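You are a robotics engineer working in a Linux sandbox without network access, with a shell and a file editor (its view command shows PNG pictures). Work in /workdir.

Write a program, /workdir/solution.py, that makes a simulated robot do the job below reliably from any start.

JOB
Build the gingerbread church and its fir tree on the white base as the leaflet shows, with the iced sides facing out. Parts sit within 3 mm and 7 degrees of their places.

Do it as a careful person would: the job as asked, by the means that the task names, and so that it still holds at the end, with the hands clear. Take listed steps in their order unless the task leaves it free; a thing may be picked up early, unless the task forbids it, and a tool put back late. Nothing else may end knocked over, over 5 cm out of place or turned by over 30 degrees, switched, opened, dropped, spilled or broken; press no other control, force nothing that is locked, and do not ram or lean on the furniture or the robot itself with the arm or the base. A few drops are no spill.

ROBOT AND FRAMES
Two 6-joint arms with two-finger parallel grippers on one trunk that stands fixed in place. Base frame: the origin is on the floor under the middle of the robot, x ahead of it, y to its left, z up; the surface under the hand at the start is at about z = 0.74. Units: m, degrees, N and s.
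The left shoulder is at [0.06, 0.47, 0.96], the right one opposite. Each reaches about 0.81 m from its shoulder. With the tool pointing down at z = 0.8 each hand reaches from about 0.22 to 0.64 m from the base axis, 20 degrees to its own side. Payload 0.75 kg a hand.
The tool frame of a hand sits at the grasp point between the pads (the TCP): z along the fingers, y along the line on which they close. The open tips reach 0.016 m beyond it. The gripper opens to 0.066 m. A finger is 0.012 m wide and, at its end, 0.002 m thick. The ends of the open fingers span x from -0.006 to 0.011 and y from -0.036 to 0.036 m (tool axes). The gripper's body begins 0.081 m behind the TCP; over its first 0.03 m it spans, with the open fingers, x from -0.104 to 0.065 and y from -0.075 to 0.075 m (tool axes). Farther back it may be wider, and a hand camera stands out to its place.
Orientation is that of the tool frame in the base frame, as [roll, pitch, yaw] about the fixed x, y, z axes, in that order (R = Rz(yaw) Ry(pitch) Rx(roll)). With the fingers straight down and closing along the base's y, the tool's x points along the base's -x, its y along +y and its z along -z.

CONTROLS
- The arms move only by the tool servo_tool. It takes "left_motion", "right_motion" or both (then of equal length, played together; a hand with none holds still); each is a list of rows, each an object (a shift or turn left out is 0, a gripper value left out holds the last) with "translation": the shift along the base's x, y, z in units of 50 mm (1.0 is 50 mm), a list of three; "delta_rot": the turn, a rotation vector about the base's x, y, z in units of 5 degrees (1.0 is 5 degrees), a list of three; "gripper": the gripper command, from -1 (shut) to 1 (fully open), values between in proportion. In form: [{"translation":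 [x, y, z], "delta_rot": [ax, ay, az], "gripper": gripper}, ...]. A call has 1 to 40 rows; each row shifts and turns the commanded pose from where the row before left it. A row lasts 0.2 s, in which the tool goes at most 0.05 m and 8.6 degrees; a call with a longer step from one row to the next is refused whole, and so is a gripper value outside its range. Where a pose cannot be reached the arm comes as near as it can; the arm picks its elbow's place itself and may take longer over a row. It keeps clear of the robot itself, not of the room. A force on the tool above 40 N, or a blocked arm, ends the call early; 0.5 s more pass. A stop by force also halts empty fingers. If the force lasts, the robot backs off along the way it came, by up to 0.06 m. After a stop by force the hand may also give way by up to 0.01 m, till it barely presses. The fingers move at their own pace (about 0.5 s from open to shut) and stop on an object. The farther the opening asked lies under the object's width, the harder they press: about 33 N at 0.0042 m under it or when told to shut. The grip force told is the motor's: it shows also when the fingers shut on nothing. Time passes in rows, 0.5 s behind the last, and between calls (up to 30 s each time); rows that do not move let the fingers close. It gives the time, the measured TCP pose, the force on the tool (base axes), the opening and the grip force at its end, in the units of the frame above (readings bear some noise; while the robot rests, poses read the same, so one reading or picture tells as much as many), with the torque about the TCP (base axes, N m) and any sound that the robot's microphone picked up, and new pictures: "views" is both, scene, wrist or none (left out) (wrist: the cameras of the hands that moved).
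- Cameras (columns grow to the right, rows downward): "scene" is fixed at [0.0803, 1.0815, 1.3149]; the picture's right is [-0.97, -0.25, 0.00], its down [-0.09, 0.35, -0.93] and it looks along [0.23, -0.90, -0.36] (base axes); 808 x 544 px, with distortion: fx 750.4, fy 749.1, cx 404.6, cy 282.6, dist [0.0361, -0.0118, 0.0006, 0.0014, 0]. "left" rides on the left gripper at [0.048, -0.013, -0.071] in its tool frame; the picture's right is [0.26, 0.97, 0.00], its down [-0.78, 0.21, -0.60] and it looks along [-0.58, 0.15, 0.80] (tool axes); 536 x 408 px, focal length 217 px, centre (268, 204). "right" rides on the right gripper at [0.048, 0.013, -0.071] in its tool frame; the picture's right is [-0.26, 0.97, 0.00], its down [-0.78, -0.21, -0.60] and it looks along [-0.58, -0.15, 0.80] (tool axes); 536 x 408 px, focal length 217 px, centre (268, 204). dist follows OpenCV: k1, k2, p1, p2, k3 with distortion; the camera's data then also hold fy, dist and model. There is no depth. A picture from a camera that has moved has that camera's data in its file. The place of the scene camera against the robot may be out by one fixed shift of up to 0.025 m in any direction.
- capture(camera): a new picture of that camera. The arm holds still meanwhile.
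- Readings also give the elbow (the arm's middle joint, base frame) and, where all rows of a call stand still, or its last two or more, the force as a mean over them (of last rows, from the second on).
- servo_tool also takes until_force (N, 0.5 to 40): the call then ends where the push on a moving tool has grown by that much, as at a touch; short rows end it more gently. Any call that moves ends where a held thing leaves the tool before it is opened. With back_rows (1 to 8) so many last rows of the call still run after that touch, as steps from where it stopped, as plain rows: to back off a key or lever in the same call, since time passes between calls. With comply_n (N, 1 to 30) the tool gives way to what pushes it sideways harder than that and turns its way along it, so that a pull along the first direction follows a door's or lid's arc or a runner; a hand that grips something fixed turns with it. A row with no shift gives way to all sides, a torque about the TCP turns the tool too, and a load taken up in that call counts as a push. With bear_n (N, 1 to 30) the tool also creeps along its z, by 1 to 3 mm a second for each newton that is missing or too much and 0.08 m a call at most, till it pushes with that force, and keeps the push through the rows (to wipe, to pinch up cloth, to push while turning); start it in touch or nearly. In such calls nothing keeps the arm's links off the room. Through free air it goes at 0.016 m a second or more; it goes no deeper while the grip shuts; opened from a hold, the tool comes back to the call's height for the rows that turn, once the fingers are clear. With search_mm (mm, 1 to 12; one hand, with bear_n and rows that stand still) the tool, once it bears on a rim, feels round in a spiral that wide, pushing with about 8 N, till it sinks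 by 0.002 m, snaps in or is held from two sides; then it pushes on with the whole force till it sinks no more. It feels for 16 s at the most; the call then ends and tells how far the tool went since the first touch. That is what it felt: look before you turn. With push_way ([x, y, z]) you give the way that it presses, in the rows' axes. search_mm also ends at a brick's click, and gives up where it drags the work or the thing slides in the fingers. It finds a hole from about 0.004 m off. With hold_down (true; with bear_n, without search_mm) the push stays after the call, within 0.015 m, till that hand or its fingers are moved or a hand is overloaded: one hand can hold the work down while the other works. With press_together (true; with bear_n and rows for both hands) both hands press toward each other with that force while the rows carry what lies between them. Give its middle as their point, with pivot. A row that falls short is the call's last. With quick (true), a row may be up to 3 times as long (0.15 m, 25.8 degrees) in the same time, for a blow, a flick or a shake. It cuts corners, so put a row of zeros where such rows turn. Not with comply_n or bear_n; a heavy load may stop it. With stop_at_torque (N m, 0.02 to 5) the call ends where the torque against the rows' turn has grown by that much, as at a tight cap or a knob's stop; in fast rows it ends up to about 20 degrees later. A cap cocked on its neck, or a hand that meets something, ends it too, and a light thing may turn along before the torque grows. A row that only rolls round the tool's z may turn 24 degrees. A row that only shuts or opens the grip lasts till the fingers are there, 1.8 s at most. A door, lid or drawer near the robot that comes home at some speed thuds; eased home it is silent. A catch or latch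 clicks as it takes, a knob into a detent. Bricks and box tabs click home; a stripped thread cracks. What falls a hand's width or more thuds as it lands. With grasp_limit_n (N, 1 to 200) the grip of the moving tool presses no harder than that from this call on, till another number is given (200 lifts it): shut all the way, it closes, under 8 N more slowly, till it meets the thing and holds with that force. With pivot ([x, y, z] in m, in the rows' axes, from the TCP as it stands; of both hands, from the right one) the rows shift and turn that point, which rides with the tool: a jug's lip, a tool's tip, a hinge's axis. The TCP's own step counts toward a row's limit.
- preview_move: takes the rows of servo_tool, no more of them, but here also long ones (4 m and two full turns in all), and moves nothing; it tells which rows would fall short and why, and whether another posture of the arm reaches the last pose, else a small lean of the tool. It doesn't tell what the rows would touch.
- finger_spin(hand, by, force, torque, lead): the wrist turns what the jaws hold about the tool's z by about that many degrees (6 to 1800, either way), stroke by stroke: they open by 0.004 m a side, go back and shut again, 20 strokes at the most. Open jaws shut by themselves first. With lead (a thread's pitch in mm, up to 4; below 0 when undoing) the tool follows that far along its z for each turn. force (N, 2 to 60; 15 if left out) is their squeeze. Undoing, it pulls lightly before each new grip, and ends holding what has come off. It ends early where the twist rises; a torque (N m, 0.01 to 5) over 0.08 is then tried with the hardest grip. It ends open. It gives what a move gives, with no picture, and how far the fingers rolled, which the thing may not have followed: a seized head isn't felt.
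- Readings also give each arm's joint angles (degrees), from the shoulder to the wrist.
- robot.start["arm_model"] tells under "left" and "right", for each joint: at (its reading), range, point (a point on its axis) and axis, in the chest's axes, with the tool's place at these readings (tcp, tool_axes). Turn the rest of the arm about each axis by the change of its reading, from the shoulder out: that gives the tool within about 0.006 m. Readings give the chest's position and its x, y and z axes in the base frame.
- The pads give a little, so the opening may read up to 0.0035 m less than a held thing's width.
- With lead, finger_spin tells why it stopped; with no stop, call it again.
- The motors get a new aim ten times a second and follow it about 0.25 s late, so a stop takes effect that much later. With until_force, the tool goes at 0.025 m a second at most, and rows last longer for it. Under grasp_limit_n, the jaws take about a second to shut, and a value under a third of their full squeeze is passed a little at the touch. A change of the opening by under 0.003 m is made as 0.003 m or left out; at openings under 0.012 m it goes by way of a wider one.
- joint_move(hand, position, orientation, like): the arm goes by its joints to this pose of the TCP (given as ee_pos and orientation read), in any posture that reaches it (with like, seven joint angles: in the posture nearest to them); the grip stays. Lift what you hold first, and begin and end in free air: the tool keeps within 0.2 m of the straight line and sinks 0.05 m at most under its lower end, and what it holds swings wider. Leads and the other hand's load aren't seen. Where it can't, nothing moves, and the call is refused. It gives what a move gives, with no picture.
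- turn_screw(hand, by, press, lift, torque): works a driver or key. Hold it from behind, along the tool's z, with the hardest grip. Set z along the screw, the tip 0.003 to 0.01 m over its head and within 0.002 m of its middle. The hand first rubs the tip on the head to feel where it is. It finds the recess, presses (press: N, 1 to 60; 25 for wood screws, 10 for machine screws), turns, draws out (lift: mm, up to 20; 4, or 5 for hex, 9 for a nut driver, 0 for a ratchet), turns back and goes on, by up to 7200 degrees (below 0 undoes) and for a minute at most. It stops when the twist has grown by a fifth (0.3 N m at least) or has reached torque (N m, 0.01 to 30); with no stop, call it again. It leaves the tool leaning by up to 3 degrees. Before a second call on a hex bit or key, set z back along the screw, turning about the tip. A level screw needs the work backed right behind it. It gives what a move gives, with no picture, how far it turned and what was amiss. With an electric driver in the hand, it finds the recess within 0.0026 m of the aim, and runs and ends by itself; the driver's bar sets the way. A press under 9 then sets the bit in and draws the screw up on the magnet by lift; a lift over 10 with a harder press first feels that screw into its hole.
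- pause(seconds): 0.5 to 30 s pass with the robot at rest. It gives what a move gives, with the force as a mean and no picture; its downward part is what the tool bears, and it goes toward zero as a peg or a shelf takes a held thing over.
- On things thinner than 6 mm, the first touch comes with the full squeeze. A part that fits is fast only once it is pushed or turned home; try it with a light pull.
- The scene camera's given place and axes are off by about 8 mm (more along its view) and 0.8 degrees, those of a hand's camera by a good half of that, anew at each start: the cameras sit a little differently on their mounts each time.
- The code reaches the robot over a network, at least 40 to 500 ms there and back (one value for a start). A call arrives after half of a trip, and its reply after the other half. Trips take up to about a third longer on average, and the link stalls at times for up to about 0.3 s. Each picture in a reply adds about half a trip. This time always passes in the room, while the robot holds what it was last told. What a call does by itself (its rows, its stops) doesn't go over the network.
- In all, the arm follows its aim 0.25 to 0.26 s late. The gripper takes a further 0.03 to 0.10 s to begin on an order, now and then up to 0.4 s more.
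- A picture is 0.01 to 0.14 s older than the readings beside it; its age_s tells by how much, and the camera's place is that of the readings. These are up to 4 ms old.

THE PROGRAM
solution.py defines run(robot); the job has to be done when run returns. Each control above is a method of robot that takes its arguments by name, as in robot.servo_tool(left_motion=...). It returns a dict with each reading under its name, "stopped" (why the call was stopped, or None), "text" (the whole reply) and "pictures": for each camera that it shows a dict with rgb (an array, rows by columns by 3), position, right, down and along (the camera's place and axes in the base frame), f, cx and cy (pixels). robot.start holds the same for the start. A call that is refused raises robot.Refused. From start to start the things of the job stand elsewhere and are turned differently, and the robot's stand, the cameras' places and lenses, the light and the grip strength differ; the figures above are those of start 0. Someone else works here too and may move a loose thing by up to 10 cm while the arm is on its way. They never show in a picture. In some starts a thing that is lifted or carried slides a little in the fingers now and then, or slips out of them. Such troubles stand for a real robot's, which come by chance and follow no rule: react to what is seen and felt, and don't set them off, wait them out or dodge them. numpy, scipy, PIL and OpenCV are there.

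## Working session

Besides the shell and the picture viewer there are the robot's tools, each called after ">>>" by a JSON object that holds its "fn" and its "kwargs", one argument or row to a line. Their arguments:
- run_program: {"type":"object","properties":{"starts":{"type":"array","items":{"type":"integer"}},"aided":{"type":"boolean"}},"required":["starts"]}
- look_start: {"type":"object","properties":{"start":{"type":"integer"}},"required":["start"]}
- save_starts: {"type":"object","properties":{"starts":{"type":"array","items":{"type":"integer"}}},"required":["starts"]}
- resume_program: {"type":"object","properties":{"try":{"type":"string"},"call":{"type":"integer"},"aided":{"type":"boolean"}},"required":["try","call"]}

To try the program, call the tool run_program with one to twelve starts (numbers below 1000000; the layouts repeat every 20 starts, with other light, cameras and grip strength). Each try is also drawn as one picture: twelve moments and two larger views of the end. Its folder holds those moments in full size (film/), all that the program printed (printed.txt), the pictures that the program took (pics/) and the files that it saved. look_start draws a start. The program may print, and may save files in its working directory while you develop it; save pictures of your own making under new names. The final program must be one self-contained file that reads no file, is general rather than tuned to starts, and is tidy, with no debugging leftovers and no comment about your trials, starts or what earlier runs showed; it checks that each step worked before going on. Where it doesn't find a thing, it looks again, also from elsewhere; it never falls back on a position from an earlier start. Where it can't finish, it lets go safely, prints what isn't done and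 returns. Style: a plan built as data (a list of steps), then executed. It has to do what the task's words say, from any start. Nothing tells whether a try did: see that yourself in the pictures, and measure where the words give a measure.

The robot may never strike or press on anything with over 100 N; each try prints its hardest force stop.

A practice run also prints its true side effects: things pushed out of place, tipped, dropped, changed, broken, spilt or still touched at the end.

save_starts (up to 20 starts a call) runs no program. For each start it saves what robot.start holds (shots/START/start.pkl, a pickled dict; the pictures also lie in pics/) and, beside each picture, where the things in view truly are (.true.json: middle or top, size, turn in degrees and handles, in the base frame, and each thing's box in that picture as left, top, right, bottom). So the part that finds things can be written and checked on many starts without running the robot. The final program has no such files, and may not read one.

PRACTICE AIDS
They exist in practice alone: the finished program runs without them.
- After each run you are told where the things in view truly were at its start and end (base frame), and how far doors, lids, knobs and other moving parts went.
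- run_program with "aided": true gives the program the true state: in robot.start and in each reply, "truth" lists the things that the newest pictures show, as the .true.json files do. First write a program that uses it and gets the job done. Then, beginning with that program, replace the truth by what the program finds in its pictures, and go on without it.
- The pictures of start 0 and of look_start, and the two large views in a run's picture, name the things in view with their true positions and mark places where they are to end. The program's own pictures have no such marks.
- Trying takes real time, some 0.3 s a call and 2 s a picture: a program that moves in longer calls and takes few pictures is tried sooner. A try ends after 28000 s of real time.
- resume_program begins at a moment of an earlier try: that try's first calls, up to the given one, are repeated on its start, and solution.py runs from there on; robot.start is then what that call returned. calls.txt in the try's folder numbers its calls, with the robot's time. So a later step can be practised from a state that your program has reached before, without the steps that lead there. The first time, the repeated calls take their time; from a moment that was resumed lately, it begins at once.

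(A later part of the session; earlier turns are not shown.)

```bash
cd /workdir && cat src/g_world.py
```

```text
from f_kin import *  # DEV

# ---------------------------------------------------------------- what is believed about the room
# One Kalman filter holds the errors of both arms, of their cameras and of every thing's pose.

DRIFT = 0.25  # millimetres by which a long move makes the tool's place less sure


def adjoint(frame):
    """Carries a small shift and turn, given in a frame, over to the base frame."""
    out = np.zeros((6, 6))
    out[:3, :3] = out[3:, 3:] = frame[:3, :3]
    out[:3, 3:] = np.cross(frame[:3, 3], frame[:3, :3].T).T
    return out


class Frame:
    """A pose that is estimated against a parent: another frame, an arm, or nothing."""

    def __init__(self, world, parent, local, doubt):
        self.world, self.parent, self.local = world, parent, local
        self.block = world.enrol(self, doubt)

    @property
    def pose(self):
        return self.local if self.parent is None else self.parent.pose @ self.local

    def motion(self):
        """How the frame moves with each of the filter's unknowns."""
        out = np.zeros((6, self.world.size)) if self.parent is None else self.parent.motion()
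        out[:, self.block] += adjoint(self.pose)
        return out

    def correct(self, step):
        self.local = self.local @ twist(step[self.block])

    def attach(self, parent):
        """Ties the frame, where it is now, to a new parent."""
        world, place = self.world, self.pose
        change = np.eye(world.size)
        change[self.block] = adjoint(inv(place)) @ (self.motion() - parent.motion())
        world.covariance = change @ world.covariance @ change.T
        world.loosen(self.block, spread(0.05, 0.05))
        self.parent, self.local = parent, inv(parent.pose) @ place

    def put(self, parent, place, doubt):
        """Forgets where the frame was and starts anew at the given place."""
        self.parent, self.local = parent, inv(parent.pose) @ place
        self.world.covariance[self.block, :] = self.world.covariance[:, self.block] = 0
        self.world.loosen(self.block, doubt)

    def unsettle(self, doubt, pivot=np.eye(4)):
        """Allows for a motion of this size about a pivot, which is given in the frame itself."""
        carry = adjoint(pivot) * doubt
        self.world.covariance[np.ix_(self.block, self.block)] += carry @ carry.T


class Thing(Frame):
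    def __init__(self, world, shape, parent, local, doubt):
        super().__init__(world, parent, local, doubt)
        self.shape, self.name, self.mesh = shape, shape.name, shape.mesh
        self.edges, self.match = 0, 0.0  # in the last picture: edge points due, and the share found
        self.area, self.alike = 0, 0.0  # pixels due, and the share that had its colours
        self.placed, self.due = False, np.eye(4)  # the step that placed it, and its proper pose on the base
        self.stand, self.snug = None, True  # snug: its place leaves it next to no play
        self.haunts = []  # once it has been lost: the poses at which it is likeliest to turn up

    def level(self):
        """The room's axes at the thing's middle, in its own frame."""
        return pose(self.shape.middle, self.pose[:3, :3].T)


def bodies(things):
    return [(thing.mesh, thing.pose) for thing in things]


class ArmModel:
    """Where a tool truly is for given joint readings: the arm's mount is a little out, and so is each joint."""

    def __init__(self, world, hand):
        self.world, self.hand = world, hand
        self.q, self.opening, self.local = np.zeros(6), WIDEST, np.zeros(6)
        self.block = world.enrol(self, np.array([1.2, 0.7, 0.6, 3.5, 2, 3.5]) * DEG)
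        self.mount = Frame(world, None, pose(shoulder(hand)), spread((5, 4, 1.5), (0.3, 0.6, 0.1)))
        self.camera = Frame(world, self, camera_mount(hand), spread(4, 0.4))

    @property
    def displacement(self):
        return self.mount.pose @ pose(-shoulder(self.hand))

    def linkage(self, q):
        """The true pose of the tool, and a true point and direction of each axis."""
        (tool, points, axes), off = chain(self.hand, q + self.local), self.displacement
        return off @ tool, apply(off, points), axes @ off[:3, :3].T

    def tool_at(self, q):
        return self.linkage(q)[0]

    def joints_for(self, tool):
        return joints(self.hand, inv(self.displacement) @ tool) - self.local

    @property
    def pose(self):
        return self.tool_at(self.q)

    def motion(self):
        _, points, axes = self.linkage(self.q)
        out = self.mount.motion()
        out[:, self.block] = np.c_[np.cross(points, axes), axes].T
        return out

    def correct(self, step):
        self.local = self.local + step[self.block]

    def unsettle(self, by):
        """Allows for all of the arm's errors to have changed, by about so many millimetres at the tool."""
        self.world.loosen(self.block, by * np.array([0.1, 0.1, 0.12, 0.25, 0.25, 0.25]) * DEG)
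        self.mount.unsettle(by * spread(0.7, 0.05))

    def moved_to(self, q):
        self.unsettle(DRIFT * np.sqrt(0.02 + min(1.0, np.abs(q - self.q).max() / (40 * DEG))))
        self.q = q


class View:
    """A picture, its lens and the pixels in it that tell nothing."""

    def __init__(self, picture):
        self.rgb = np.asarray(picture["rgb"])
        height, width = self.rgb.shape[:2]
        self.lens = Lens(picture["f"], picture["cx"] - 0.5, picture["cy"] - 0.5, width, height)
        self.told = pose(np.array(picture["position"]) * 1000,
                         orthonormal([picture[axis] for axis in ("right", "down", "along")]))
        self.hidden = np.zeros((height, width), bool)

    def cropped(self, pixels, margin):
        """The part of the view around these pixels (row, column), in whole blocks of eight."""
        top, left = np.maximum(pixels.min(0) - margin, 0) // 8 * 8
        bottom, right = np.minimum(pixels.max(0) + margin, self.hidden.shape) // 8 * 8
        part = copy(self)
        part.rgb, part.hidden = self.rgb[top:bottom, left:right], self.hidden[top:bottom, left:right]
        part.lens = Lens(self.lens.f, *(self.lens.centre - (left, top)), right - left, bottom - top)
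        return part

    def hide_hands(self, camera, arms):
        hands = np.max([hand_mask(self.lens, inv(arm.pose) @ camera, arm.opening) for arm in arms], 0)
        away = cv2.distanceTransform(1 - hands, cv2.DIST_L2, 3)
        soft = cv2.GaussianBlur(self.rgb, (3, 3), 0)
        black = ((soft.max(2) < 95) & (np.ptp(soft, axis=2) < 16) & (away < 25)).astype(np.uint8)
        black = cv2.dilate(cv2.erode(black, np.ones((11, 11), np.uint8)), np.ones((15, 15), np.uint8))
        self.hidden = (away < 3) | (black > 0)


# Passes of a fit: the picture's scale, the pixels searched, and the misses (full pixels) still heeded.
CLOSE = ((0.5, 4, 5, 1.5), (1.0, 3, 2.5, 0.8), (1.0, 2, 1.0, 0.6))
WIDE = ((0.25, 4, 12, 4), (0.5, 5, 8, 2), *CLOSE)
WIDER = ((0.125, 4, 25, 8), (0.125, 4, 16, 6), *WIDE)
SHAPE_DOUBT = np.r_[spread(0.12, 0.2), 0.3, 0.3, 0.3]  # how far a picture may mislead about a pose and three sizes


# How a thing may have moved about a pivot in its own frame: as a rule, and at most.
Play = namedtuple("Play", "pivot near far")


def skin(thing, count):
    """Points all over a thing, about so many on its largest side: where each lies, the way it faces, and its hue."""
    cell = np.sqrt(np.prod(np.sort(thing.shape.size)[1:]) / count)
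    lens, rows = Lens(5000 / cell, 50, 50, 101, 101), []
    for turn in (*rx(np.arange(4) * np.pi / 2), *ry(np.array([-1, 1]) * np.pi / 2)):
        camera = pose(thing.shape.middle, turn) @ pose(-5000 * UP)
        face_at, nearness, colours, _ = render(lens, camera, [(thing.mesh, np.eye(4))])
        v, u = np.nonzero(face_at)
        points = apply(camera, lens.rays(np.c_[u, v]) / nearness[v, u, None])
        rows.append(np.c_[points, np.tile(-turn[:, 2], (len(u), 1)), hue(colours)[face_at[v, u]]])
    return np.split(np.vstack(rows).astype(np.float32), (3, 6), axis=1)


class Palette:
    """How well a picture's colours speak for poses of one thing, given where the others are."""

    def __init__(self, view, camera, thing, count):
        self.lens, self.camera = view.lens.scaled(0.5), camera
        self.points, self.normals, self.hues = skin(thing, count)
        rgb, hidden = (cv2.resize(image.astype(np.float32), None, None, 0.5, 0.5, cv2.INTER_AREA)
                       for image in (view.rgb, view.hidden))
        rest = Drawing(self.lens, camera, bodies(other for other in thing.world.things if other is not thing))
        self.seen, self.nearness = hue(balanced(rgb, rest.rgb, hidden == 0)), rest.nearness + hidden
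        self.new = ((np.linalg.norm(self.seen - hue(rest.rgb), axis=2) > CLOSE_HUE) | (rest.owner <= 0)) & (hidden == 0)
        main_hues = hue(thing.mesh.colours[0]), np.median(self.hues[abs(self.normals[:, 1]) > 0.5], 0)
        own, ground = (np.min([np.linalg.norm(self.seen - one, axis=2) for one in hues], 0)
                       for hues in (main_hues, hue(np.array([TEAL, WOOD]))))
        self.tolerance = np.minimum(CLOSE_HUE, 2 * ground).astype(np.float32)
        self.plain = cv2.morphologyEx(np.uint8(own < self.tolerance), cv2.MORPH_CLOSE, np.ones((5, 5), np.uint8)) > 0

    def showing(self, places):
        """For each pose and each point of the skin: its pixel's row and column, and how large it shows there."""
        local = (inv(self.camera) @ places).astype(np.float32)
        turns = local[:, :3, :3].swapaxes(1, 2)
        near = self.points @ turns + local[:, None, :3, 3]
        facing = np.maximum(-np.einsum("ijk,ijk->ij", near, self.normals @ turns), 0) / np.linalg.norm(near, axis=2)
        u, v = np.moveaxis(np.rint(np.clip(self.lens.project(near), -1, 9999)).astype(int), -1, 0)
        inside = (u >= 0) & (v >= 0) & (u < self.lens.width) & (v < self.lens.height)
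        pixels = v * inside, u * inside
        enlarged = (150 / np.clip(near[..., 2], 40, 150)) ** 2
        return pixels, facing * enlarged * (inside & (self.nearness[pixels] * near[..., 2] < 1))

    def worth(self, places):
        """For each pose, how much of the thing's visible skin shows its colours, less how much does not."""
        pixels, shown = self.showing(places)
        alike = ((self.seen[pixels] - self.hues) ** 2).sum(-1) < self.tolerance[pixels] ** 2
        found = np.maximum(alike, 0.5 * self.plain[pixels])
        return (shown * np.where(found > 0, found * (0.1 + 0.9 * self.new[pixels]), -1)).sum(1)


def hunt(thing, play, worth, toll):
    """The move within its play that gives a thing the worthiest pose, and what that gains over staying."""
    chance = np.random.default_rng(0)
    steps = chance.uniform(-1, 1, (3000, 6)) * play.far
    steps[:1200, 3:] = 0
    for size in (0.12, 0.06, 0.03, 0):
        moves = play.pivot @ twist(steps) @ inv(play.pivot)
        scores = worth(thing.pose @ moves) - toll * np.linalg.norm(steps / (play.far + 1e-9), axis=1)
        steps = np.repeat(steps[np.argsort(-scores)[:30]], 16, 0)
        steps[1:] += size * play.far * chance.normal(size=steps[1:].shape)
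    return moves[scores.argmax()], scores.max() - worth(thing.pose[None])[0]


def likely_moves(view, camera, thing, play):
    """Yields moves after which a thing's edges, or its colours, would lie clearly better on the picture's."""
    things, palette = thing.world.things, Palette(view, camera, thing, 400)
    found = Matches(view.rgb, view.hidden, view.lens, camera, bodies(things), 2, 0.5)
    own = np.nonzero(found.body == things.index(thing))[0][:160]
    if len(own) >= 10:
        whole = palette.showing(thing.pose[None])[1].sum() + 5
        for worth in (lambda places: found.likeness(own, inv(camera) @ places),
                      lambda places: palette.worth(places) / whole):
            move, gain = hunt(thing, play, worth, 0.02)
            if gain > 0.06:
                yield move


class World:
    def __init__(self):
        self.members, self.covariance = [], np.zeros((0, 0))
        self.things, self.missing = [], []  # those whose places are known, and those still to be found
        self.spots = []  # where to look to see the whole mat

    @property
    def size(self):
        return len(self.covariance)

    def enrol(self, member, doubt):
        block = np.arange(self.size, self.size + len(doubt))
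        self.members.append(member)
        self.covariance = np.pad(self.covariance, (0, len(doubt)))
        self.loosen(block, doubt)
        return block

    def loosen(self, block, doubt):
        self.covariance[block, block] += np.square(doubt)

    def state(self):
        return self.covariance.copy(), [dict(vars(thing)) for thing in self.things], [m.local for m in self.members]

    def restore(self, state):
        self.covariance = state[0].copy()
        for thing, attributes in zip(self.things, state[1]):
            vars(thing).update(attributes)
        for member, local in zip(self.members, state[2]):
            member.local = local

    def add(self, shape, parent, local, doubt):
        self.things.append(Thing(self, shape, parent, local, doubt))
        return self.things[-1]

    def the(self, shape):
        return next(thing for thing in self.things if thing.shape is shape)

    def jostle(self):
        """Allows for the work to have been nudged."""
        for thing in self.things:
            if thing.shape is BASE:
                thing.unsettle(spread((0.2, 0.2, 0), (0, 0, 0.08)))
            elif thing.placed:
                thing.unsettle(spread(0.1 if thing.snug else (0.6, 0.6, 0.2), 0.3))

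    def shift(self, step):
        for member in self.members:
            member.correct(step)

    def pin(self, frame, other, spot, wanted, doubt):
        """Takes it as measured that a frame has the wanted pose against another, judged at a spot of that other."""
        back = inv(other.pose @ spot)
        miss = untwist(back @ other.pose @ wanted @ inv(back @ frame.pose))
        link = adjoint(back) @ (frame.motion() - other.motion())
        gain = self.covariance @ link.T @ np.linalg.inv(link @ self.covariance @ link.T + np.diag(doubt ** 2))
        self.shift(gain @ miss)
        self.covariance = self.covariance - gain @ link @ self.covariance

    def evidence(self, view, camera, things, found, tolerance, trust):
        """Sums up what the matched edges say, as information about the filter's unknowns."""
        eye, eye_motion = camera.pose, camera.motion()
        information, pull = np.zeros((self.size, self.size)), np.zeros(self.size)
        for number, thing in enumerate(things):
            own = found.body == number
            thing.edges, thing.match = int(own.sum()), 0.0
            thing.area, thing.alike = found.area[number], found.alike[number] / (found.area[number] + 1)
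            if thing.edges < 6:
                continue
            points, across = apply(thing.pose, found.points[own]), found.across[own]
            near = apply(inv(eye), points)
            miss = ((found.seen[own] - view.lens.project(near)) * across).sum(1)
            weight = np.clip((found.score[own] - 0.55) / 0.3, 0, 1) / (1 + (miss / tolerance) ** 2) ** 2
            thing.match = float(np.mean(weight > 0.2))
            if thing.match < trust:
                continue
            slope = np.c_[across, -(across * near[:, :2]).sum(1) / near[:, 2]] * view.lens.f / near[:, 2:]
            slope, middle = slope @ eye[:3, :3].T, points.mean(0)
            stretch = (slope @ thing.pose[:3, :3]) * (found.points[own] - thing.shape.middle) / thing.shape.size
            rows = np.c_[slope, np.cross(points - middle, slope), stretch]
            square = rows.T @ (rows * weight[:, None]) / tolerance ** 2
            cap = np.linalg.inv(np.eye(9) + square * SHAPE_DOUBT ** 2)
            link = adjoint(pose(-middle)) @ (thing.motion() - eye_motion)
            information += link.T @ (cap[:6] @ square[:, :6] @ link)
            pull += link.T @ (cap[:6] @ (rows.T @ (weight * miss))) / tolerance ** 2
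        return information, pull

    def fit(self, view, camera, passes=CLOSE, things=None):
        """Adjusts all poses until the drawn edges lie on those in the picture."""
        things = self.things if things is None else things
        prior, total = np.linalg.inv(self.covariance), np.zeros(self.size)
        for scale, reach, first, last in passes:
            found = Matches(view.rgb, view.hidden, view.lens, camera.pose, bodies(things), reach, scale)
            for tolerance in np.geomspace(first, last, 4):
                information, pull = self.evidence(view, camera, things, found, tolerance, 0.25 * (reach <= 2))
                step = np.linalg.solve(prior + information, pull - prior @ total)
                self.shift(step)
                total += step
        covariance = np.linalg.inv(prior + information)
        self.covariance = (covariance + covariance.T) / 2

    def agreement(self, without=None):
        """The share of the model's edges that the last fit found."""
        things = [thing for thing in self.things if thing is not without]
        return (sum(thing.match * thing.edges for thing in things) + 20) / (sum(thing.edges for thing in things) + 30)

    def explain(self, view, arm, loose=None, play=None):
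        """Fits a hand's picture, searching as widely as it takes; an unexplained picture changes nothing.

        The loose thing counts as moved within its play if that explains the picture clearly better.
        """
        before, fits = self.state(), []
        for passes, slack in ((CLOSE, 0.0), (WIDE, 1.5), (WIDER, 5.0)):
            self.restore(before)
            arm.unsettle(slack)
            start = self.state()
            self.fit(view, arm.camera, passes)
            fits.append((self.agreement(loose) - 0.04 * len(fits), start, self.state()))
            if max(fit[0] for fit in fits) > 0.7 - 0.15 * len(fits):
                break
        agreement, start, fitted = max(fits, key=lambda fit: fit[0])
        self.restore(fitted if agreement > 0.22 else (before[0], fitted[1], before[2]))
        self.said = [round(fit[0], 2) for fit in fits]  # DEV
        if not loose or loose.match > 0.8:
            return
        best, bar = self.state(), max(loose.match + 0.09, 0.27)
        steady = loose.local  # DEV
        self.said += [round(loose.match, 2)]  # DEV
        for jump in (np.eye(4), *likely_moves(view, arm.camera.pose, loose, play)):
            self.restore(start)
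            loose.local = loose.local @ jump
            loose.unsettle(play.near, play.pivot)
            self.fit(view, arm.camera, WIDE)
            self.said += [round(loose.match, 2)]  # DEV
            if loose.match > bar and self.agreement(loose) > max(agreement - 0.15, 0.22):
                best, bar = self.state(), loose.match + 0.03
                self.said += ["TAKEN", untwist(inv(steady @ play.pivot) @ loose.local @ play.pivot)]  # DEV
        self.restore(best)
```

```bash
cd /workdir && cat src/h_arm.py src/f_kin.py
```

```text
from g_world import *  # DEV

# ---------------------------------------------------------------- driving an arm

STICTION = np.array([0.14, 0.82, 0.3, 0.03, 0.05, 0.0]) * DEG  # how far each joint's aim has to lead it
SAG = np.array([0, -0.175, -0.07, -0.6, -0.5, 0]) * DEG  # and how much farther for each N m that it bears
PAD = np.array([4.0, 0.0, 10.0])  # the middle of the fingers' hold, in the tool's frame
EMPTY = 1.5  # newtons of squeeze under which the fingers hold nothing


class Trouble(Exception):
    """A step did not come out as it should."""


class Lost(Trouble):
    """A thing is not where it was believed to be."""

    def __init__(self, thing, how):
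        super().__init__(f"the {thing.name} {how}")
        self.thing = thing


def between(path, shift=30.0, turn=6.0):
    """Joint angles along a path, in steps of at most so many millimetres and degrees."""
    out = []
    for a, b in zip(path, path[1:]):
        tools = chain("left", np.linspace(a, b, 7))[0]
        far = np.linalg.norm(np.diff(tools[:, :3], axis=0), axis=1).sum(0)
        count = int(max(far[3] / shift, norm(far[:3]) / np.sqrt(2) / (turn * DEG))) + 1
        out += list(np.linspace(a, b, count + 1)[1:])
    return np.array(out).reshape(-1, 6)


def play_of(thing):
    """How a thing can move by itself: between the fingers, over the mat, or in its socket."""
    if isinstance(thing.parent, Arm):
        near, far = ((3, 0.5, 1), (18, 0, 3)) if thing.shape is STICK else ((3, 0.5, 3), (18, 0, 18))
        return Play(inv(thing.local) @ pose(PAD), spread(near, (2, 8, 2)), spread(far, (0, 25, 0)))
    if thing.parent.shape is MAT:
        return Play(thing.level(), spread((15, 15, 0), (0, 0, 10)), spread((40, 40, 0), (0, 0, 30)))
    return Play(pose(thing.shape.boxes[0, 0]), spread(4, 6), spread(8, 8))


class Arm(ArmModel):
    def __init__(self, robot, world, hand):
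        super().__init__(world, hand)
        self.robot, self.other, self.view = robot, None, None
        self.held, self.grip, self.failed = None, None, []  # failed: the grips of attempts that went wrong
        self.read(robot.start)
        self.halt()

    def halt(self):
        """Takes the arm to be at rest where it is."""
        self.wanted, self.lead = self.q, np.zeros(6)
        self.aim, self.unsure = self.q + SAG * gravity_torques(self.hand, self.q), 20.0  # the command, and its doubt

    def read(self, reply):
        self.reply = reply
        if self.hand in reply["pictures"]:
            self.view = View(reply["pictures"][self.hand])
            told = self.view.told @ inv(camera_mount(self.hand))
        else:
            turn = Rotation.from_euler("xyz", reply[self.hand + "_orientation"], degrees=True)
            told = pose(np.array(reply[self.hand + "_ee_pos"]) * 1000, turn.as_matrix())
        self.moved_to(joints(self.hand, told))
        self.opening = reply[self.hand + "_grip_width"] * 1000
        self.squeeze = reply[self.hand + "_grip_force"]
        self.force = np.array(reply[self.hand + "_wrist_force"])

    def rows(self, path, pace):
        """Rows along a path of joint angles, eased at its ends, with each aim ahead of its joint by the stiction."""
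        stops = [self.wanted, *between([self.wanted, *path], 44 * pace, 7.8 * min(1.0, 1.5 * pace))]
        if len(stops) > 2 and pace > 0.15:
            ending = np.outer([0.55, 0.85, 1], stops[-1] - stops[-2]) + stops[-2]
            stops = [stops[0], 0.6 * stops[0] + 0.4 * stops[1], *stops[1:-1], *ending]
        rows = []
        for q in stops[1:]:
            self.lead = np.clip(self.lead + 20 * (q - self.wanted), -STICTION, STICTION)
            last, self.wanted, self.aim = self.aim, q, q + self.lead + SAG * gravity_torques(self.hand, q)
            step = gap(*chain(self.hand, [self.aim, last])[0])
            count = int(max(norm(step[:3]) / 49.5, norm(step[3:]) / (8.5 * DEG))) + 1
            rows += [{"translation": (step[:3] / 50 / count).tolist(),
                      "delta_rot": (step[3:] / DEG / 5 / count).tolist()} for _ in range(count)]
        return rows

    def move(self, path=(), opening=None, look=None, pace=1.0, rest=0, touching=False):
        """Follows a path of joint angles, then looks at a thing (or, with True, at whatever is there)."""
        self.unsure += 0.1 + np.abs(np.diff([self.wanted, *path], axis=0)).sum(0).max() / (6 * DEG)
        rows = self.rows(path, pace) + [{} for _ in range(rest if len(path) else max(rest, 1))]
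        if opening is not None:
            rows[0]["gripper"] = float(np.clip(2 * opening / WIDEST - 1, -1, 1))
        while rows:
            some, rows = rows[:40], rows[40:]
            views = "wrist" if look and not rows else "none"
            self.read(self.robot.servo_tool(**{self.hand + "_motion": some}, views=views))
            short = not rows and norm(gap(*chain(self.hand, [self.wanted, self.q])[0])[:3]) > 18
            stopped = short or self.reply["stopped"] or "commanded pose" in self.reply["text"]
            if stopped:
                note("STOP", short, self.reply["stopped"], self.reply["text"][:300])  # DEV
                self.other.read(self.reply)
                self.other.halt()
                self.halt()
            for arm in (self, self.other):
                if arm.held and arm.squeeze < EMPTY:
                    part, arm.held = arm.held, None
                    raise Lost(part, "slipped out of the fingers")
            if stopped and len(path):
                raise Trouble(f"the {self.hand} arm was stopped")
        HOOK[1](self, len(path), pace, touching)  # DEV
        if len(path) and not touching:
            gain = self.unsure / (self.unsure + 1 + 6 * pace)
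            self.aim, self.unsure = self.aim - gain * (self.wanted - self.q), (1 - gain) * self.unsure
        if not touching:
            self.wanted = self.q
        if look:
            self.study(self.held if look is True else look)

    def look(self, thing=True):
        self.move(look=thing, touching=True)

    def study(self, thing=None):
        """Fits the model to the newest picture of this hand's camera, allowing for the thing to have shifted."""
        self.other.read(self.reply)
        self.view.hide_hands(self.camera.pose, (self, self.other))
        self.world.explain(self.view, self, thing, thing and play_of(thing))
        if thing and isinstance(thing.parent, Arm):
            thing.unsettle(spread((0.15, 0.05, 0.15), (0.3, 0.3, 0.2)), play_of(thing).pivot)

    def straight(self, *tools):
        """Joint angles that lead the tool straight through these poses."""
        path, last = [], self.tool_at(self.wanted)
        for tool in tools:
            step = gap(tool, last)
            count = int(max(norm(step[:3]) / 20, norm(step[3:]) / (6 * DEG))) + 1
            path += [pose(last[:3, 3] + step[:3] * k / count, rot(step[3:] * k / count) @ last[:3, :3])
                     for k in range(1, count + 1)]
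            last = tool
        path = self.joints_for(np.array(path))
        if leeway(path).min() < -9 or np.abs(np.diff([self.wanted, *path], axis=0)).max() > 60 * DEG:
            raise Trouble(f"the {self.hand} hand cannot reach there")
        return path

    def settle(self, tool):
        """Nudges the tool until its readings put it at the pose."""
        for _ in range(3):
            off = gap(tool, self.pose)
            if norm(off[:3]) < 1.5 and norm(off[3:]) < 1.5 * DEG:
                return
            self.move(self.straight(tool), pace=0.1)
from e_shapes import *  # DEV

# ---------------------------------------------------------------- the robot's own geometry

SIDE = {"left": 1, "right": -1}
UPPER_ARM, FOREARM, HAND = np.array([60.0, 0, 300]), 300.0, 199.7
CRANK = np.arctan2(UPPER_ARM[0], UPPER_ARM[2])
LOWEST, HIGHEST = np.array([-150, -95, 30, -150, 16, -168]) * DEG, np.array([150, 66, 160, 150, 120, 168]) * DEG
DOWN = np.diag([-1.0, 1.0, -1.0])
WIDEST = 66.0
FINGER = np.array([(0.1, 16), (8.3, 16), (19.4, -32), (24.7, -42.3), (27.3, -46.8), (27.3, -49.5), (25.7, -53),
                   (18, -70), (-10, -70), (-25, -54)])  # its outline in the tool's x and z


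def shoulder(hand):
    return np.array([60.0, 470.0 * SIDE[hand], 960.0])


def camera_mount(hand):
    s = SIDE[hand]
    axes = [[0.2555 * s, 0.9668, 0], [-0.776, 0.205 * s, -0.5966], [-0.5768, 0.1525 * s, 0.8025]]
    return pose((48, -12.8 * s, -71.2), orthonormal(axes))


def chain(hand, q):
    """For joint angles (one set or many): the tool's pose, and a point and direction of each axis."""
    q = np.moveaxis(np.asarray(q, float), -1, 0)
    waist = rz(q[0])
    upper = waist @ ry(q[1])
    fore = upper @ ry(q[2] - np.pi / 2)
    rolled = fore @ rx(q[3])
    last = rolled @ ry(q[4]) @ rx(q[5])
    elbow = shoulder(hand) + upper @ UPPER_ARM
    root, wrist = np.broadcast_to(shoulder(hand), elbow.shape), elbow + FOREARM * fore[..., 0]
    axes = [waist[..., 2], waist[..., 1], waist[..., 1], fore[..., 0], rolled[..., 1], last[..., 0]]
    tool = pose(wrist + HAND * last[..., 0], last @ ry(np.pi / 2))
    return tool, np.stack([root, root, elbow, wrist, wrist, wrist], -2), np.stack(axes, -2)


def joints(hand, tool):
    """The joint angles for tool poses; out of reach, the elbow comes out straight."""
    wrist = tool[..., :3, 3] - HAND * tool[..., :3, 2] - shoulder(hand)
    out, upper = np.hypot(wrist[..., 0], wrist[..., 1]), norm(UPPER_ARM)
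    bend = np.arccos(np.clip(((wrist ** 2).sum(-1) - upper ** 2 - FOREARM ** 2) / (2 * upper * FOREARM), -1, 1))
    waist = np.arctan2(wrist[..., 1], wrist[..., 0])
    lean = np.arctan2(out, wrist[..., 2]) - np.arctan2(FOREARM * np.sin(bend), upper + FOREARM * np.cos(bend))
    rest = ry(np.pi / 2 - lean - bend) @ rz(-waist) @ tool[..., :3, :3] @ ry(-np.pi / 2)
    return np.stack([waist, lean - CRANK, bend + CRANK, np.arctan2(rest[..., 1, 0], -rest[..., 2, 0]),
                     np.arccos(np.clip(rest[..., 0, 0], -1, 1)), np.arctan2(rest[..., 0, 1], rest[..., 0, 2])], -1)


def leeway(q):
    """Degrees that the tightest joint has left; negative where the pose is not to be used."""
    return np.minimum(q - LOWEST, HIGHEST - q).min(-1) / DEG


def gravity_torques(hand, q):
    """Roughly what each joint bears of the arm's weight, in N m."""
    tool, points, axes = chain(hand, q)
    root, elbow, wrist = (points[..., k, :] for k in (1, 2, 3))
    links = ((root + elbow) / 2, 2), ((elbow + wrist) / 2, 3), (wrist + 85 * tool[..., :3, 2], 6)
    return sum((axes * np.cross(centre[..., None, :] - points, -0.008 * UP)).sum(-1) * (np.arange(6) < carried)
               for centre, carried in links)


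def finger_sides(opening):
    """The outlines of the inner and the outer side of both fingers, in the tool's frame."""
    back = 16 - FINGER[:, 1]
    sides = [np.c_[FINGER[:, 0], opening / 2 + y, FINGER[:, 1]] for y in (0.1 * back, 2 + 0.39 * np.minimum(back, 72))]
    return np.array([[side * [1, sign, 1] for side in sides] for sign in (1, -1)])


@cache
def hand_balls(opening):
    """Balls (x, y, z, radius) that stand for the fingers, the gripper's body and its cameras."""
    balls = [(48, 0, -82, 28), (-55, 0, -115, 30), (-88, 0, -115, 32), (0, 0, -135, 36), (0, 0, -175, 36)]
    balls += [(x, y, -88, 20) for x in (-12, 20) for y in (-57, -28, 0, 28, 57)]
    for back in (0, 5, 11, 18, 26, 36, 48, 62):
        xs = np.linspace(-0.36 * back, 8.3 + 0.23 * back + 5 * (back > 50), 2 + back // 14)
        for x, y, sign in product(xs, (0.1 * back, 2 + 0.39 * back), (-1, 1)):
            balls.append((x, sign * (opening / 2 + y), 16 - back, 0.03 * back))
    return np.array(balls, float)


def hand_mask(lens, camera, opening):
    """Which pixels a hand covers, for a camera given in its tool's frame."""
    mask = np.zeros((lens.height, lens.width), np.uint8)
    for inner, outer in apply(inv(camera), finger_sides(opening)):
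        for polygon in [inner, outer, *np.stack([inner, np.roll(inner, 1, 0), np.roll(outer, 1, 0), outer], 1)]:
            polygon = lens.project(clip_near(polygon))
            if len(polygon):
                cv2.fillPoly(mask, [np.rint(np.clip(polygon, -2e4, 2e4)).astype(np.int32)], 1)
    if norm(camera[:3, 3] - camera_mount("left")[:3, 3]) > 45:
        for *middle, radius in hand_balls(opening):
            near = apply(inv(camera), middle)
            if near[2] > radius > 10:
                cv2.circle(mask, lens.project(near).astype(int).tolist(), int(lens.f * radius / near[2]), 1, -1)
    return mask


def seat_of_camera(hand, lens, rgb, opening):
    """The camera's pose on the hand, from where the dark fingers show in its picture."""
    light = np.log(np.clip(rgb.max(2), 25, 130).astype(np.float32))
    shares = np.linspace(0, 1, 12)[:, None]
    tails, runs = [], []
    for inner, outer in finger_sides(opening):
        for a, b, length in ((outer[1], outer[2], 0.7), (inner[0], inner[-1], 0.9), (inner[0], inner[1], 1.0)):
            tails.append(a + (b - a) * length * shares)
            runs.append(np.tile((b - a) / norm(b - a), (len(shares), 1)))
    tails, runs, camera = np.vstack(tails), np.vstack(runs), camera_mount(hand)
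    here, ahead = (lens.project(apply(inv(camera), points)) for points in (tails, tails + runs))
    outward = (ahead - here)[:, ::-1] * [-1, 1] / np.linalg.norm(ahead - here, axis=1)[:, None]
    outward *= np.repeat([-1, 1, -1, 1, -1, 1], len(shares))[:, None]
    for step, count, blur in ((1.5, 8, 3.0), (0.5, 4, 1.5), (0.15, 4, 0.8)):
        shifts = np.array(list(product(range(-count, count + 1), repeat=3))) * step
        pixels = lens.project(apply(inv(camera), tails - shifts[:, None]))
        soft = cv2.GaussianBlur(light, (0, 0), blur)
        outside, inside = (cv2.remap(soft, (pixels + k * blur * outward).astype(np.float32), None, cv2.INTER_LINEAR,
                                     borderMode=cv2.BORDER_REPLICATE) for k in (1, -1))
        camera = shifted(camera, shifts[np.argmax((outside - inside).sum(1))])
    return camera
```

```bash
cd /workdir && cat src/k_skills.py src/l_main.py
```

```text
from j_find import *  # DEV

# ---------------------------------------------------------------- taking, passing on and placing

# shape: what is placed; anchor: the shape that it goes on; place: its pose on that; turns: yaws that do equally well;
# ways: rows of poses (against the place) that it may come in by; rim: how high it would sit if it missed its socket;
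# release: where its place leaves it play, the pose (against the place) at which it is lined up and let go
Step = namedtuple("Step", "shape anchor place turns ways rim release", defaults=[None])


def check_seen(thing):
    if thing.area > 150 and thing.alike < (0.45 if thing.match > 0.15 else 0.8):
        raise Lost(thing, "is not where it was")


def squeezed(part, arm):
    """The part as it looks in the grip: a little thinner between the fingers."""
    axis, middle = inv(part.local)[:3, 1], part.shape.middle
    thinner = np.eye(3) - (0.02 + 0.0006 * arm.squeeze) * np.outer(axis, axis)
    return Mesh(moved(part.shape.mesh.faces, pose(middle, thinner) @ pose(-middle)))


def shut(arm, part, grip):
    """Closes on the part no harder than it takes, and ties the part to the hand."""
    bite = grip.bite
    for allowance in (1, 0.8, 0.5, 0):
        arm.move(opening=grip.width - bite, rest=3)
        note("shut", bite, arm.opening, arm.squeeze)  # DEV
        if arm.squeeze > max(allowance * grip.force, 2 * EMPTY):
            break
        bite += min(0.1 + (1.1 * grip.force - arm.squeeze) / 8, 0.3 * grip.bite)
        arm.move(opening=slackened(grip), rest=2)
    else:
        raise Lost(part, "was not between the fingers")
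    hold = inv(part.pose) @ arm.pose @ pose(PAD)
    part.attach(arm)
    part.unsettle(spread((0.3, 1.0, 0.3), (2.0, 0.7, 1.5)), hold)
    square = 0.8 if grip.flat else 50
    arm.world.pin(part, arm, pose(PAD), inv(grip.tool), spread((50, 0.3, 50), (square, 50, square)))
    arm.held, part.mesh = part, squeezed(part, arm)


def grasp(arm, part, grip):
    arm.grip, planned = grip, part.local @ grip.tool

    def check_there():
        check_seen(part)
        if norm(gap(part.local @ grip.tool, planned)[:3]) > 10:
            raise Trouble(f"the {part.name} has moved")

    travel(arm, backed(part.pose @ grip.tool), grip.opening, look=part)
    check_there()
    arm.move(arm.straight(backed(part.pose @ grip.tool, 30), backed(part.pose @ grip.tool, 1)), look=part, pace=0.4)
    check_there()
    note("grasp", gap(arm.pose, part.pose @ grip.tool))  # DEV
    arm.settle(part.pose @ grip.tool)
    shut(arm, part, grip)


def pick(arm, part, grip):
    make_room(arm, arm.joints_for(shifted(part.pose @ grip.tool, [0 * UP, LIFT * UP])))
    grasp(arm, part, grip)
    arm.move(arm.straight(shifted(arm.pose, UP * LIFT)), pace=0.2, look=True)


def let_go(arm, parent=None, groove=None):
    """Opens the hand and draws it back; the part stays with the parent, or with the other hand.

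    groove: a pose on the parent into which the part drops, except along its length.
    """
    part, arm.held = arm.held, None
    if parent:
        part.attach(parent)
        part.mesh = part.shape.mesh
        part.unsettle(spread(1.5, 2.5), pose(part.shape.boxes[0, 0]))
        arm.world.jostle()
    if groove is not None:
        part.put(parent, parent.pose @ groove @ at((inv(groove) @ part.local)[0, 3], 0), spread((3, 0.7, 0.6), 0.8))
    arm.move([arm.q], slackened(arm.grip), rest=1, touching=True)
    arm.move(arm.straight(backed(arm.pose)), pace=0.4, look=parent and part)


def lead(arm, places, **how):
    """Moves the held part straight through these poses."""
    arm.move(arm.straight(*[place @ inv(arm.held.local) for place in places]), **how)


def hover(arm, target):
    """Brings the held part to rest at a pose."""
    for _ in range(4):
        lead(arm, [target], pace=0.08)
        off = gap(arm.held.pose, target)
        note("hover", off[:3], arm.force)  # DEV
        if norm(off[:2]) < 1.6 and abs(off[2]) < 2:
            return


def size_up(part, eyes):
    """Looks at a part with one camera after the other for as long as that shifts it."""
    for eye in (eyes[::-1] * 2)[:4]:
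        before = part.local
        eye.look(part)
        if max(misplacement(part, part.parent.pose @ before)) < 2:
            return


def feel_in(arm, home, rim, eyes):
    """Lowers the held part in short presses; where it lands on the rim, lifts it and aims anew."""
    part, chance = arm.held, np.random.default_rng(0)
    firm = 7.4 + 0.09 * arm.grip.force  # newtons felt plus millimetres of lag that mean it goes no deeper

    def height():
        return part.pose[2, 3] - home()[2, 3]

    top = rim
    for misses in range(24):
        aside = chance.uniform(-1, 1, 2) * min(0.1 * misses, 1.5)
        hover(arm, shifted(home(), (*aside, top + 3)))
        aim = top - 3.5
        while True:
            lead(arm, [shifted(home(), (*aside, aim))], pace=0.06, touching=True)
            note("peck", misses, aside, untwist(inv(home()) @ part.pose), aim, arm.force, arm.squeeze)  # DEV
            if arm.force[2] + height() - aim > firm or height() - aim > 7 or height() < 0.5:
                break
            aim = min(aim - 1.5, max(height() - (3.5 if height() > rim - 5 else 7), -2.5))
        arm.world.jostle()
        if height() < max(rim - 4, 3.5) or misses % 3 == 1:
            if misses % 6 == 4:
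                part.unsettle(play_of(part).near / 2, play_of(part).pivot)
                arm.look()
            size_up(part, eyes)
            note("seen", untwist(inv(home()) @ part.pose))  # DEV
            if height() < 2 + 0.3 * min(misses, 0.8 * rim):
                return
        top = height()
    raise Trouble(f"the {part.name} does not go into its place")


def set_down(arm, place):
    """Puts the held part back on its stand or down on the mat."""
    part = arm.held
    on_stand = part.stand and norm(gap(place, part.stand.pose)[:2]) < 5
    support, rim = (part.stand, part.stand.shape.size[2]) if on_stand else (arm.world.things[0], 4)
    local = inv(support.pose) @ place
    travel(arm, shifted(place, UP * LIFT) @ inv(part.local), look=True)
    lead(arm, [shifted(support.pose @ local, UP * (rim + 4))], pace=0.3)
    feel_in(arm, lambda: support.pose @ local, rim, [arm])
    let_go(arm, support)


def pass_on(move):
    """Leaves the part to the taker, from hand to hand or by putting it down."""
    if move.in_air:
        travel(move.arm, move.meeting @ inv(move.part.local), look=True)
        grasp(move.taker, move.part, move.second)
        let_go(move.arm)
        park(move.arm)
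    else:
        set_down(move.arm, move.meeting)
        pick(move.taker, move.part, move.second)


def offset(part, home):
    """The way from where the middle of a part belongs to where it is."""
    return apply(part.pose, part.shape.middle) - apply(home, part.shape.middle)


def misplacement(part, home):
    """How far a part is from where it belongs, in millimetres and degrees."""
    turn = rotvec(home[:3, :3].T @ part.pose[:3, :3]) * ([0, 1, 1] if part.shape is STICK else 1)
    return norm(offset(part, home)), norm(turn) / DEG


def line_up(arm, target):
    """Brings the held part to rest exactly where it is to be let go."""
    for attempt in range(10):
        lead(arm, [target()], pace=0.1, look=attempt % 4 == 0)
        off = offset(arm.held, target())
        note("line", untwist(inv(target()) @ arm.held.pose), arm.force)  # DEV
        if max(norm(off[:2]), abs(off[2]) / 2, misplacement(arm.held, target())[1] / 2) < 0.5 + 0.07 * attempt:
            return


def watch(arm, part, stops):
    """Has the free arm look from the side at a part that the other will lead through these poses."""
    outline = box_balls(part.shape, stops[-2])[:, :3]
    lower = outline[outline[:, 2] < outline[:, 2].min() + 50]
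    sides = [stops[-1][:3, :3] @ (0.55 * x, y, 0) + 0.65 * UP for x, y in product((-1, 1), repeat=2)]
    tool = viewpoint(arm, lower[::len(lower) // 14 + 1], sides, 150,
                     [*(stops @ inv(part.local)), backed(stops[-1] @ inv(part.local))])
    if tool is None or part.shape is STICK:  # from the side it is white on the white leaflet
        park(arm)
        return []
    if norm(gap(tool, arm.pose)) > 1:
        travel(arm, tool, WIDEST)
    return [arm]


def nearest_turn(part, step, anchor):
    turns = [at(0, 0, 0, yaw) for yaw in step.turns]
    return max(turns, key=lambda turn: (anchor.pose @ step.place @ turn)[:3, 0] @ part.pose[:3, 0])


def sign_off(part, step, anchor, failures):
    """Counts the step as done if the part sits in its place."""
    local = step.place @ nearest_turn(part, step, anchor)
    shift, angle = misplacement(part, anchor.pose @ local)
    if shift < 3.5 + 0.2 * failures and angle < 6:
        part.attach(anchor)
        part.placed, part.due, part.snug = step, anchor.due @ local, step.release is None
        play = 0.5 if part.snug else 2.0
        part.world.pin(part, anchor, step.place, local, spread((play, play, 0.3), (0.7, 0.3, 1)))
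    return part.placed


def leave(arm, step, anchor, witness):
    """Lets go of a part in its place and makes sure that it has stayed there."""
    part, turn = arm.held, nearest_turn(arm.held, step, anchor)
    local = step.place @ turn
    if step.release is not None:
        line_up(arm, lambda: arm.world.the(BASE).pose @ anchor.due @ step.place @ step.release @ turn)
    let_go(arm, anchor, None if step.rim else local)
    if witness is not arm and max(misplacement(part, anchor.pose @ local)) > 1.2:
        witness.look(part)
    note("PLACED", part.name, untwist(inv(anchor.pose @ local) @ part.pose), offset(part, arm.world.the(BASE).pose @ anchor.due @ local))  # DEV
    check_seen(part)
    if not sign_off(part, step, anchor, len(arm.failed)):
        shift, angle = misplacement(part, anchor.pose @ local)
        raise Trouble(f"the {part.name} sits {shift:.0f} mm and {angle:.0f} degrees off")


def place(arm, step, anchor, yaw, way):
    part, turn = arm.held, at(0, 0, 0, yaw)

    def home():
        return anchor.pose @ step.place @ turn

    first, *way = [inv(turn) @ stop @ turn for stop in way]
    travel(arm, home() @ first @ inv(part.local), look=part)
    eyes = [arm] + watch(arm.other, part, home() @ [first, *way, np.eye(4)])
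    lead(arm, home() @ [first, way[0]], pace=0.35)
    size_up(part, eyes)
    check_seen(anchor)
    if way[1:]:
        lead(arm, home() @ way[1:], pace=0.3, look=part)
    note("above", untwist(inv(home()) @ part.pose))  # DEV
    if step.rim:
        feel_in(arm, lambda: home() @ pose(rotation=way[-1][:3, :3]), step.rim, eyes)
    leave(arm, step, anchor, eyes[-1])


def ways_of(step, anchor):
    last = np.eye(4) if step.rim else step.release
    return np.array([anchor.pose @ step.place @ np.array([*way, last]) @ at(0, 0, 0, yaw)
                     for yaw, way in product(step.turns, step.ways)])


def carry_out(step, arms):
    """Fetches a part for the step and places it."""
    anchor = arms[0].world.the(step.anchor)
    parts = [thing for thing in anchor.world.things if thing.shape is step.shape and not thing.placed]
    parts = [part for part in parts if part.parent is anchor or part.haunts] or parts
    if not any(arm.held for arm in arms) and sign_off(parts[0], step, anchor, 0):
        return
    for _ in range(4):
        move = best_transfer(arms, parts, ways_of(step, anchor))
        note("transfer", move)  # DEV
        if not move.arm.held:
            pick(move.arm, move.part, move.grip)
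        if move.meeting is None:
            return place(move.arm, step, anchor, *list(product(step.turns, step.ways))[move.way])
        pass_on(move)
    raise Trouble(f"no grip suits the {step.shape.name}")


def true_up(arms):
    """Slides back each placed part that a close look shows to have strayed within its play, the lowest first."""
    world = arms[0].world

    def strayed(part, tolerance):
        return part.placed and not part.snug and norm(offset(part, world.the(BASE).pose @ part.due)[:2]) > tolerance

    for tolerance, part in product((1.9, 2.2, 2.5), sorted(world.things, key=lambda thing: thing.pose[2, 3])):
        if not strayed(part, tolerance):
            continue
        note("EVENT strayed", part.name, offset(part, world.the(BASE).pose @ part.due))  # DEV
        step, anchor, grips = part.placed, part.parent, GRIPS[part.shape]
        costs = np.vstack([taking_costs(arm, part, [part.pose], grips) for arm in arms]) + [grip.cost for grip in grips]
        if costs.min() < np.inf:
            arm, grip = list(product(arms, grips))[costs.argmin()]
            park(arm.other)
            world.jostle()
            travel(arm, backed(part.pose @ grip.tool), grip.opening, look=part)
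            if strayed(part, tolerance):
                part.placed = False
                grasp(arm, part, grip)
                leave(arm, step, anchor, arm)


def look_over(arms):
    """Makes sure from both sides that all that was placed is still there."""
    world = arms[0].world
    for arm in arms:
        park(arm.other)
        if glance(arm, world.the(BASE).pose[:2, 3], (-0.6, 0.7 * SIDE[arm.hand], 1), 330):
            note("over", *[(t.name, int(t.area), float(t.alike), t.match) for t in world.things if t.placed])  # DEV
            for thing in world.things:
                if thing.placed:
                    check_seen(thing)


# ---------------------------------------------------------------- after a mishap


def withdraw(arm):
    """Gets a hand that is close to something clear: straight up with a part, straight back without."""
    if Obstacles(arm).gaps(arm.q[None], loaded_balls(arm))[0] < 8:
        arm.move(arm.straight(shifted(arm.pose, UP * LIFT) if arm.held else backed(arm.pose)), pace=0.3, look=True)


def get_clear(arms):
    """Settles which hand holds the part, if any, and gets both clear of the work."""
    for arm in arms:
        if arm.grip:
            arm.failed.append(arm.grip)
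            if not arm.held and arm.opening < slackened(arm.grip) - 3:
                arm.move(opening=slackened(arm.grip), rest=2)
    for arm in arms:
        if arm.held and arm.held.parent is not arm:
            if arm.other.held:
                let_go(arm)
            else:
                arm.held.attach(arm)
    for arm in sorted(arms, key=lambda arm: arm.held is not None):
        with suppress(Trouble):
            withdraw(arm)


def find_again(arms, lost, step):
    """Looks for what has gone missing: first around where it was, then everywhere."""
    world, spots = arms[0].world, []
    if lost in world.things and not any(arm.held is lost for arm in arms):
        homes = [t.pose @ step.place for t in world.things if t.shape is step.anchor and lost.shape is step.shape]
        homes += list(resting_places(lost)) if lost.stand else []
        lost.haunts = [lost.pose] + [home for home in homes if norm(gap(home, lost.pose)[:2]) < 60]
        spots = [lost.pose[:2, 3] + aside for aside in ((0, -70), (50, 0), (0, 70), (-50, 0))]
        lost.mesh, lost.placed = lost.shape.mesh, lost.shape is BASE
        world.things.remove(lost)
        world.missing.append(lost)
    for where in (spots, world.spots):
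        search([arm for arm in arms if not arm.held], where)


def put_away(arm):
    """Sets down a part that cannot be placed: on its stand if that is in reach, or else on the mat."""
    part = arm.held
    for places in (resting_places(part), *[free_places(part, lie) for lie in (*lies(part.shape), np.eye(4))]):
        costs = taking_costs(arm, part, places, [present_grip(arm)])[:, 0]
        if costs.min() < np.inf:
            with suppress(Trouble):
                set_down(arm, places[costs.argmin()])
            if not arm.held:
                return
            withdraw(arm)
from k_skills import *  # DEV

# ---------------------------------------------------------------- the plan, in the leaflet's order

PITCH = 35.6 * DEG  # of the roofs
ONE_WAY, BOTH_WAYS = (0,), (0, 180)
INTO_SLOT = [[at(0, 0, 42), at(0, 0, 20)]]
BETWEEN_GABLES = [[at(0, 0, 82, yaw), at(0, 0, 26, yaw), at(0, 0, 20)] for yaw in (-25, 25)]
AGAINST_TOWER = [[at(0, -22, 45), pose((0, -4, 20), rx(1.2 * DEG))]]
JUST_ABOVE = at(0, 0, 1.3)

PLAN = [
    Step(GABLE, BASE, at(NAVE - 61, 0, FLOOR, -90), ONE_WAY, INTO_SLOT, TAB),
    Step(GABLE, BASE, at(NAVE + 61, 0, FLOOR, 90), ONE_WAY, INTO_SLOT, TAB),
    Step(LONG_WALL, BASE, at(NAVE, 41, FLOOR, 180), ONE_WAY, BETWEEN_GABLES, TAB),
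    Step(LONG_WALL, BASE, at(NAVE, -41, FLOOR, 0), ONE_WAY, BETWEEN_GABLES, TAB),
    Step(NARROW_WALL, BASE, at(TOWER + 23, 0, FLOOR, 90), ONE_WAY, [[at(0, 15, 42), at(0, 0, 20)]], TAB),
    Step(NARROW_WALL, BASE, at(TOWER - 23, 0, FLOOR, -90), ONE_WAY, INTO_SLOT, TAB),
    Step(WIDE_WALL, BASE, at(TOWER, 26, FLOOR, 180), ONE_WAY, AGAINST_TOWER, TAB),
    Step(WIDE_WALL, BASE, at(TOWER, -26, FLOOR, 0), ONE_WAY, AGAINST_TOWER, TAB),
    *[Step(ROOF, BASE, at(NAVE, 0, 0, yaw) @ pose((0, -28, 90), rx(PITCH)), BOTH_WAYS,
           [[at(0, 0, 35), at(0, 2, 13)]], 0, at(0, 1.2, 1.5)) for yaw in (180, 0)],
    Step(STICK, BASE, at(NAVE, 0, 116.8), BOTH_WAYS, [[at(8, 0, 35), at(2, 0, 16)]], 0, at(0, 0, 5.5)),
    Step(LID, BASE, at(TOWER, 0, 126), BOTH_WAYS, [[at(0, 0, 35), at(0, 0, 15)]], 7, JUST_ABOVE),
    Step(TREE_FOOT, BASE, at(*TREE, FLOOR, 90), BOTH_WAYS, INTO_SLOT, TAB),
    Step(SPIRE_FOOT, LID, at(0, 0, 7.5, 90), BOTH_WAYS, [[at(0, 0, 35), at(0, 0, 16)]], 7.5, JUST_ABOVE),
    Step(TREE_TOP, TREE_FOOT, at(0, 0, TAB, 90), BOTH_WAYS, [[at(0, 0, 70), at(0, 0, 48)]], 20),
    Step(SPIRE_TOP, SPIRE_FOOT, at(0, 0, 7.5, 90), BOTH_WAYS, [[at(0, 0, 75), at(0, 0, 55)]], 23, JUST_ABOVE),
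]
ATTEMPTS = 6  # at any one step


def unfinished(world):
    return [step for step in PLAN if not any(thing.placed is step for thing in world.things)]


def build(arms):
    """Works through the plan; after a mishap it gets clear, finds what was lost and tries the step again."""
    world, mishaps = arms[0].world, []
    take_stock(arms, [step.shape for step in PLAN])
    while unfinished(world) or mishaps:
        HOOK[2](arms, mishaps)  # DEV
        try:
            if mishaps:
                get_clear(arms)
                find_again(arms, getattr(mishaps[-1], "thing", None), (unfinished(world) or PLAN)[0])
            if world.missing:
                raise Trouble(f"the {world.missing[0].name} is nowhere to be seen")
            for step in unfinished(world)[:1]:
                carry_out(step, arms)
            true_up(arms)
            if not unfinished(world):
                look_over(arms)
            mishaps, arms[0].failed, arms[1].failed = [], [], []
        except Trouble as trouble:
            note("TROUBLE", trouble)  # DEV
            mishaps.append(trouble)
            if len(mishaps) == ATTEMPTS:
                raise


def run(robot):
    world = World()
    arms = [Arm(robot, world, hand) for hand in SIDE]
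    arms[1].other, arms[0].other = arms
    try:
        build(arms)
    except (Trouble, robot.Refused) as trouble:
        print(f"Stopped: {trouble}. Not in place:", ", ".join(step.shape.name for step in unfinished(world)))
        with suppress(Trouble):
            get_clear(arms)
    for arm in sorted(arms, key=lambda arm: arm.held is not None):
        with suppress(Trouble):
            if arm.held:
                put_away(arm)
            park(arm)
```

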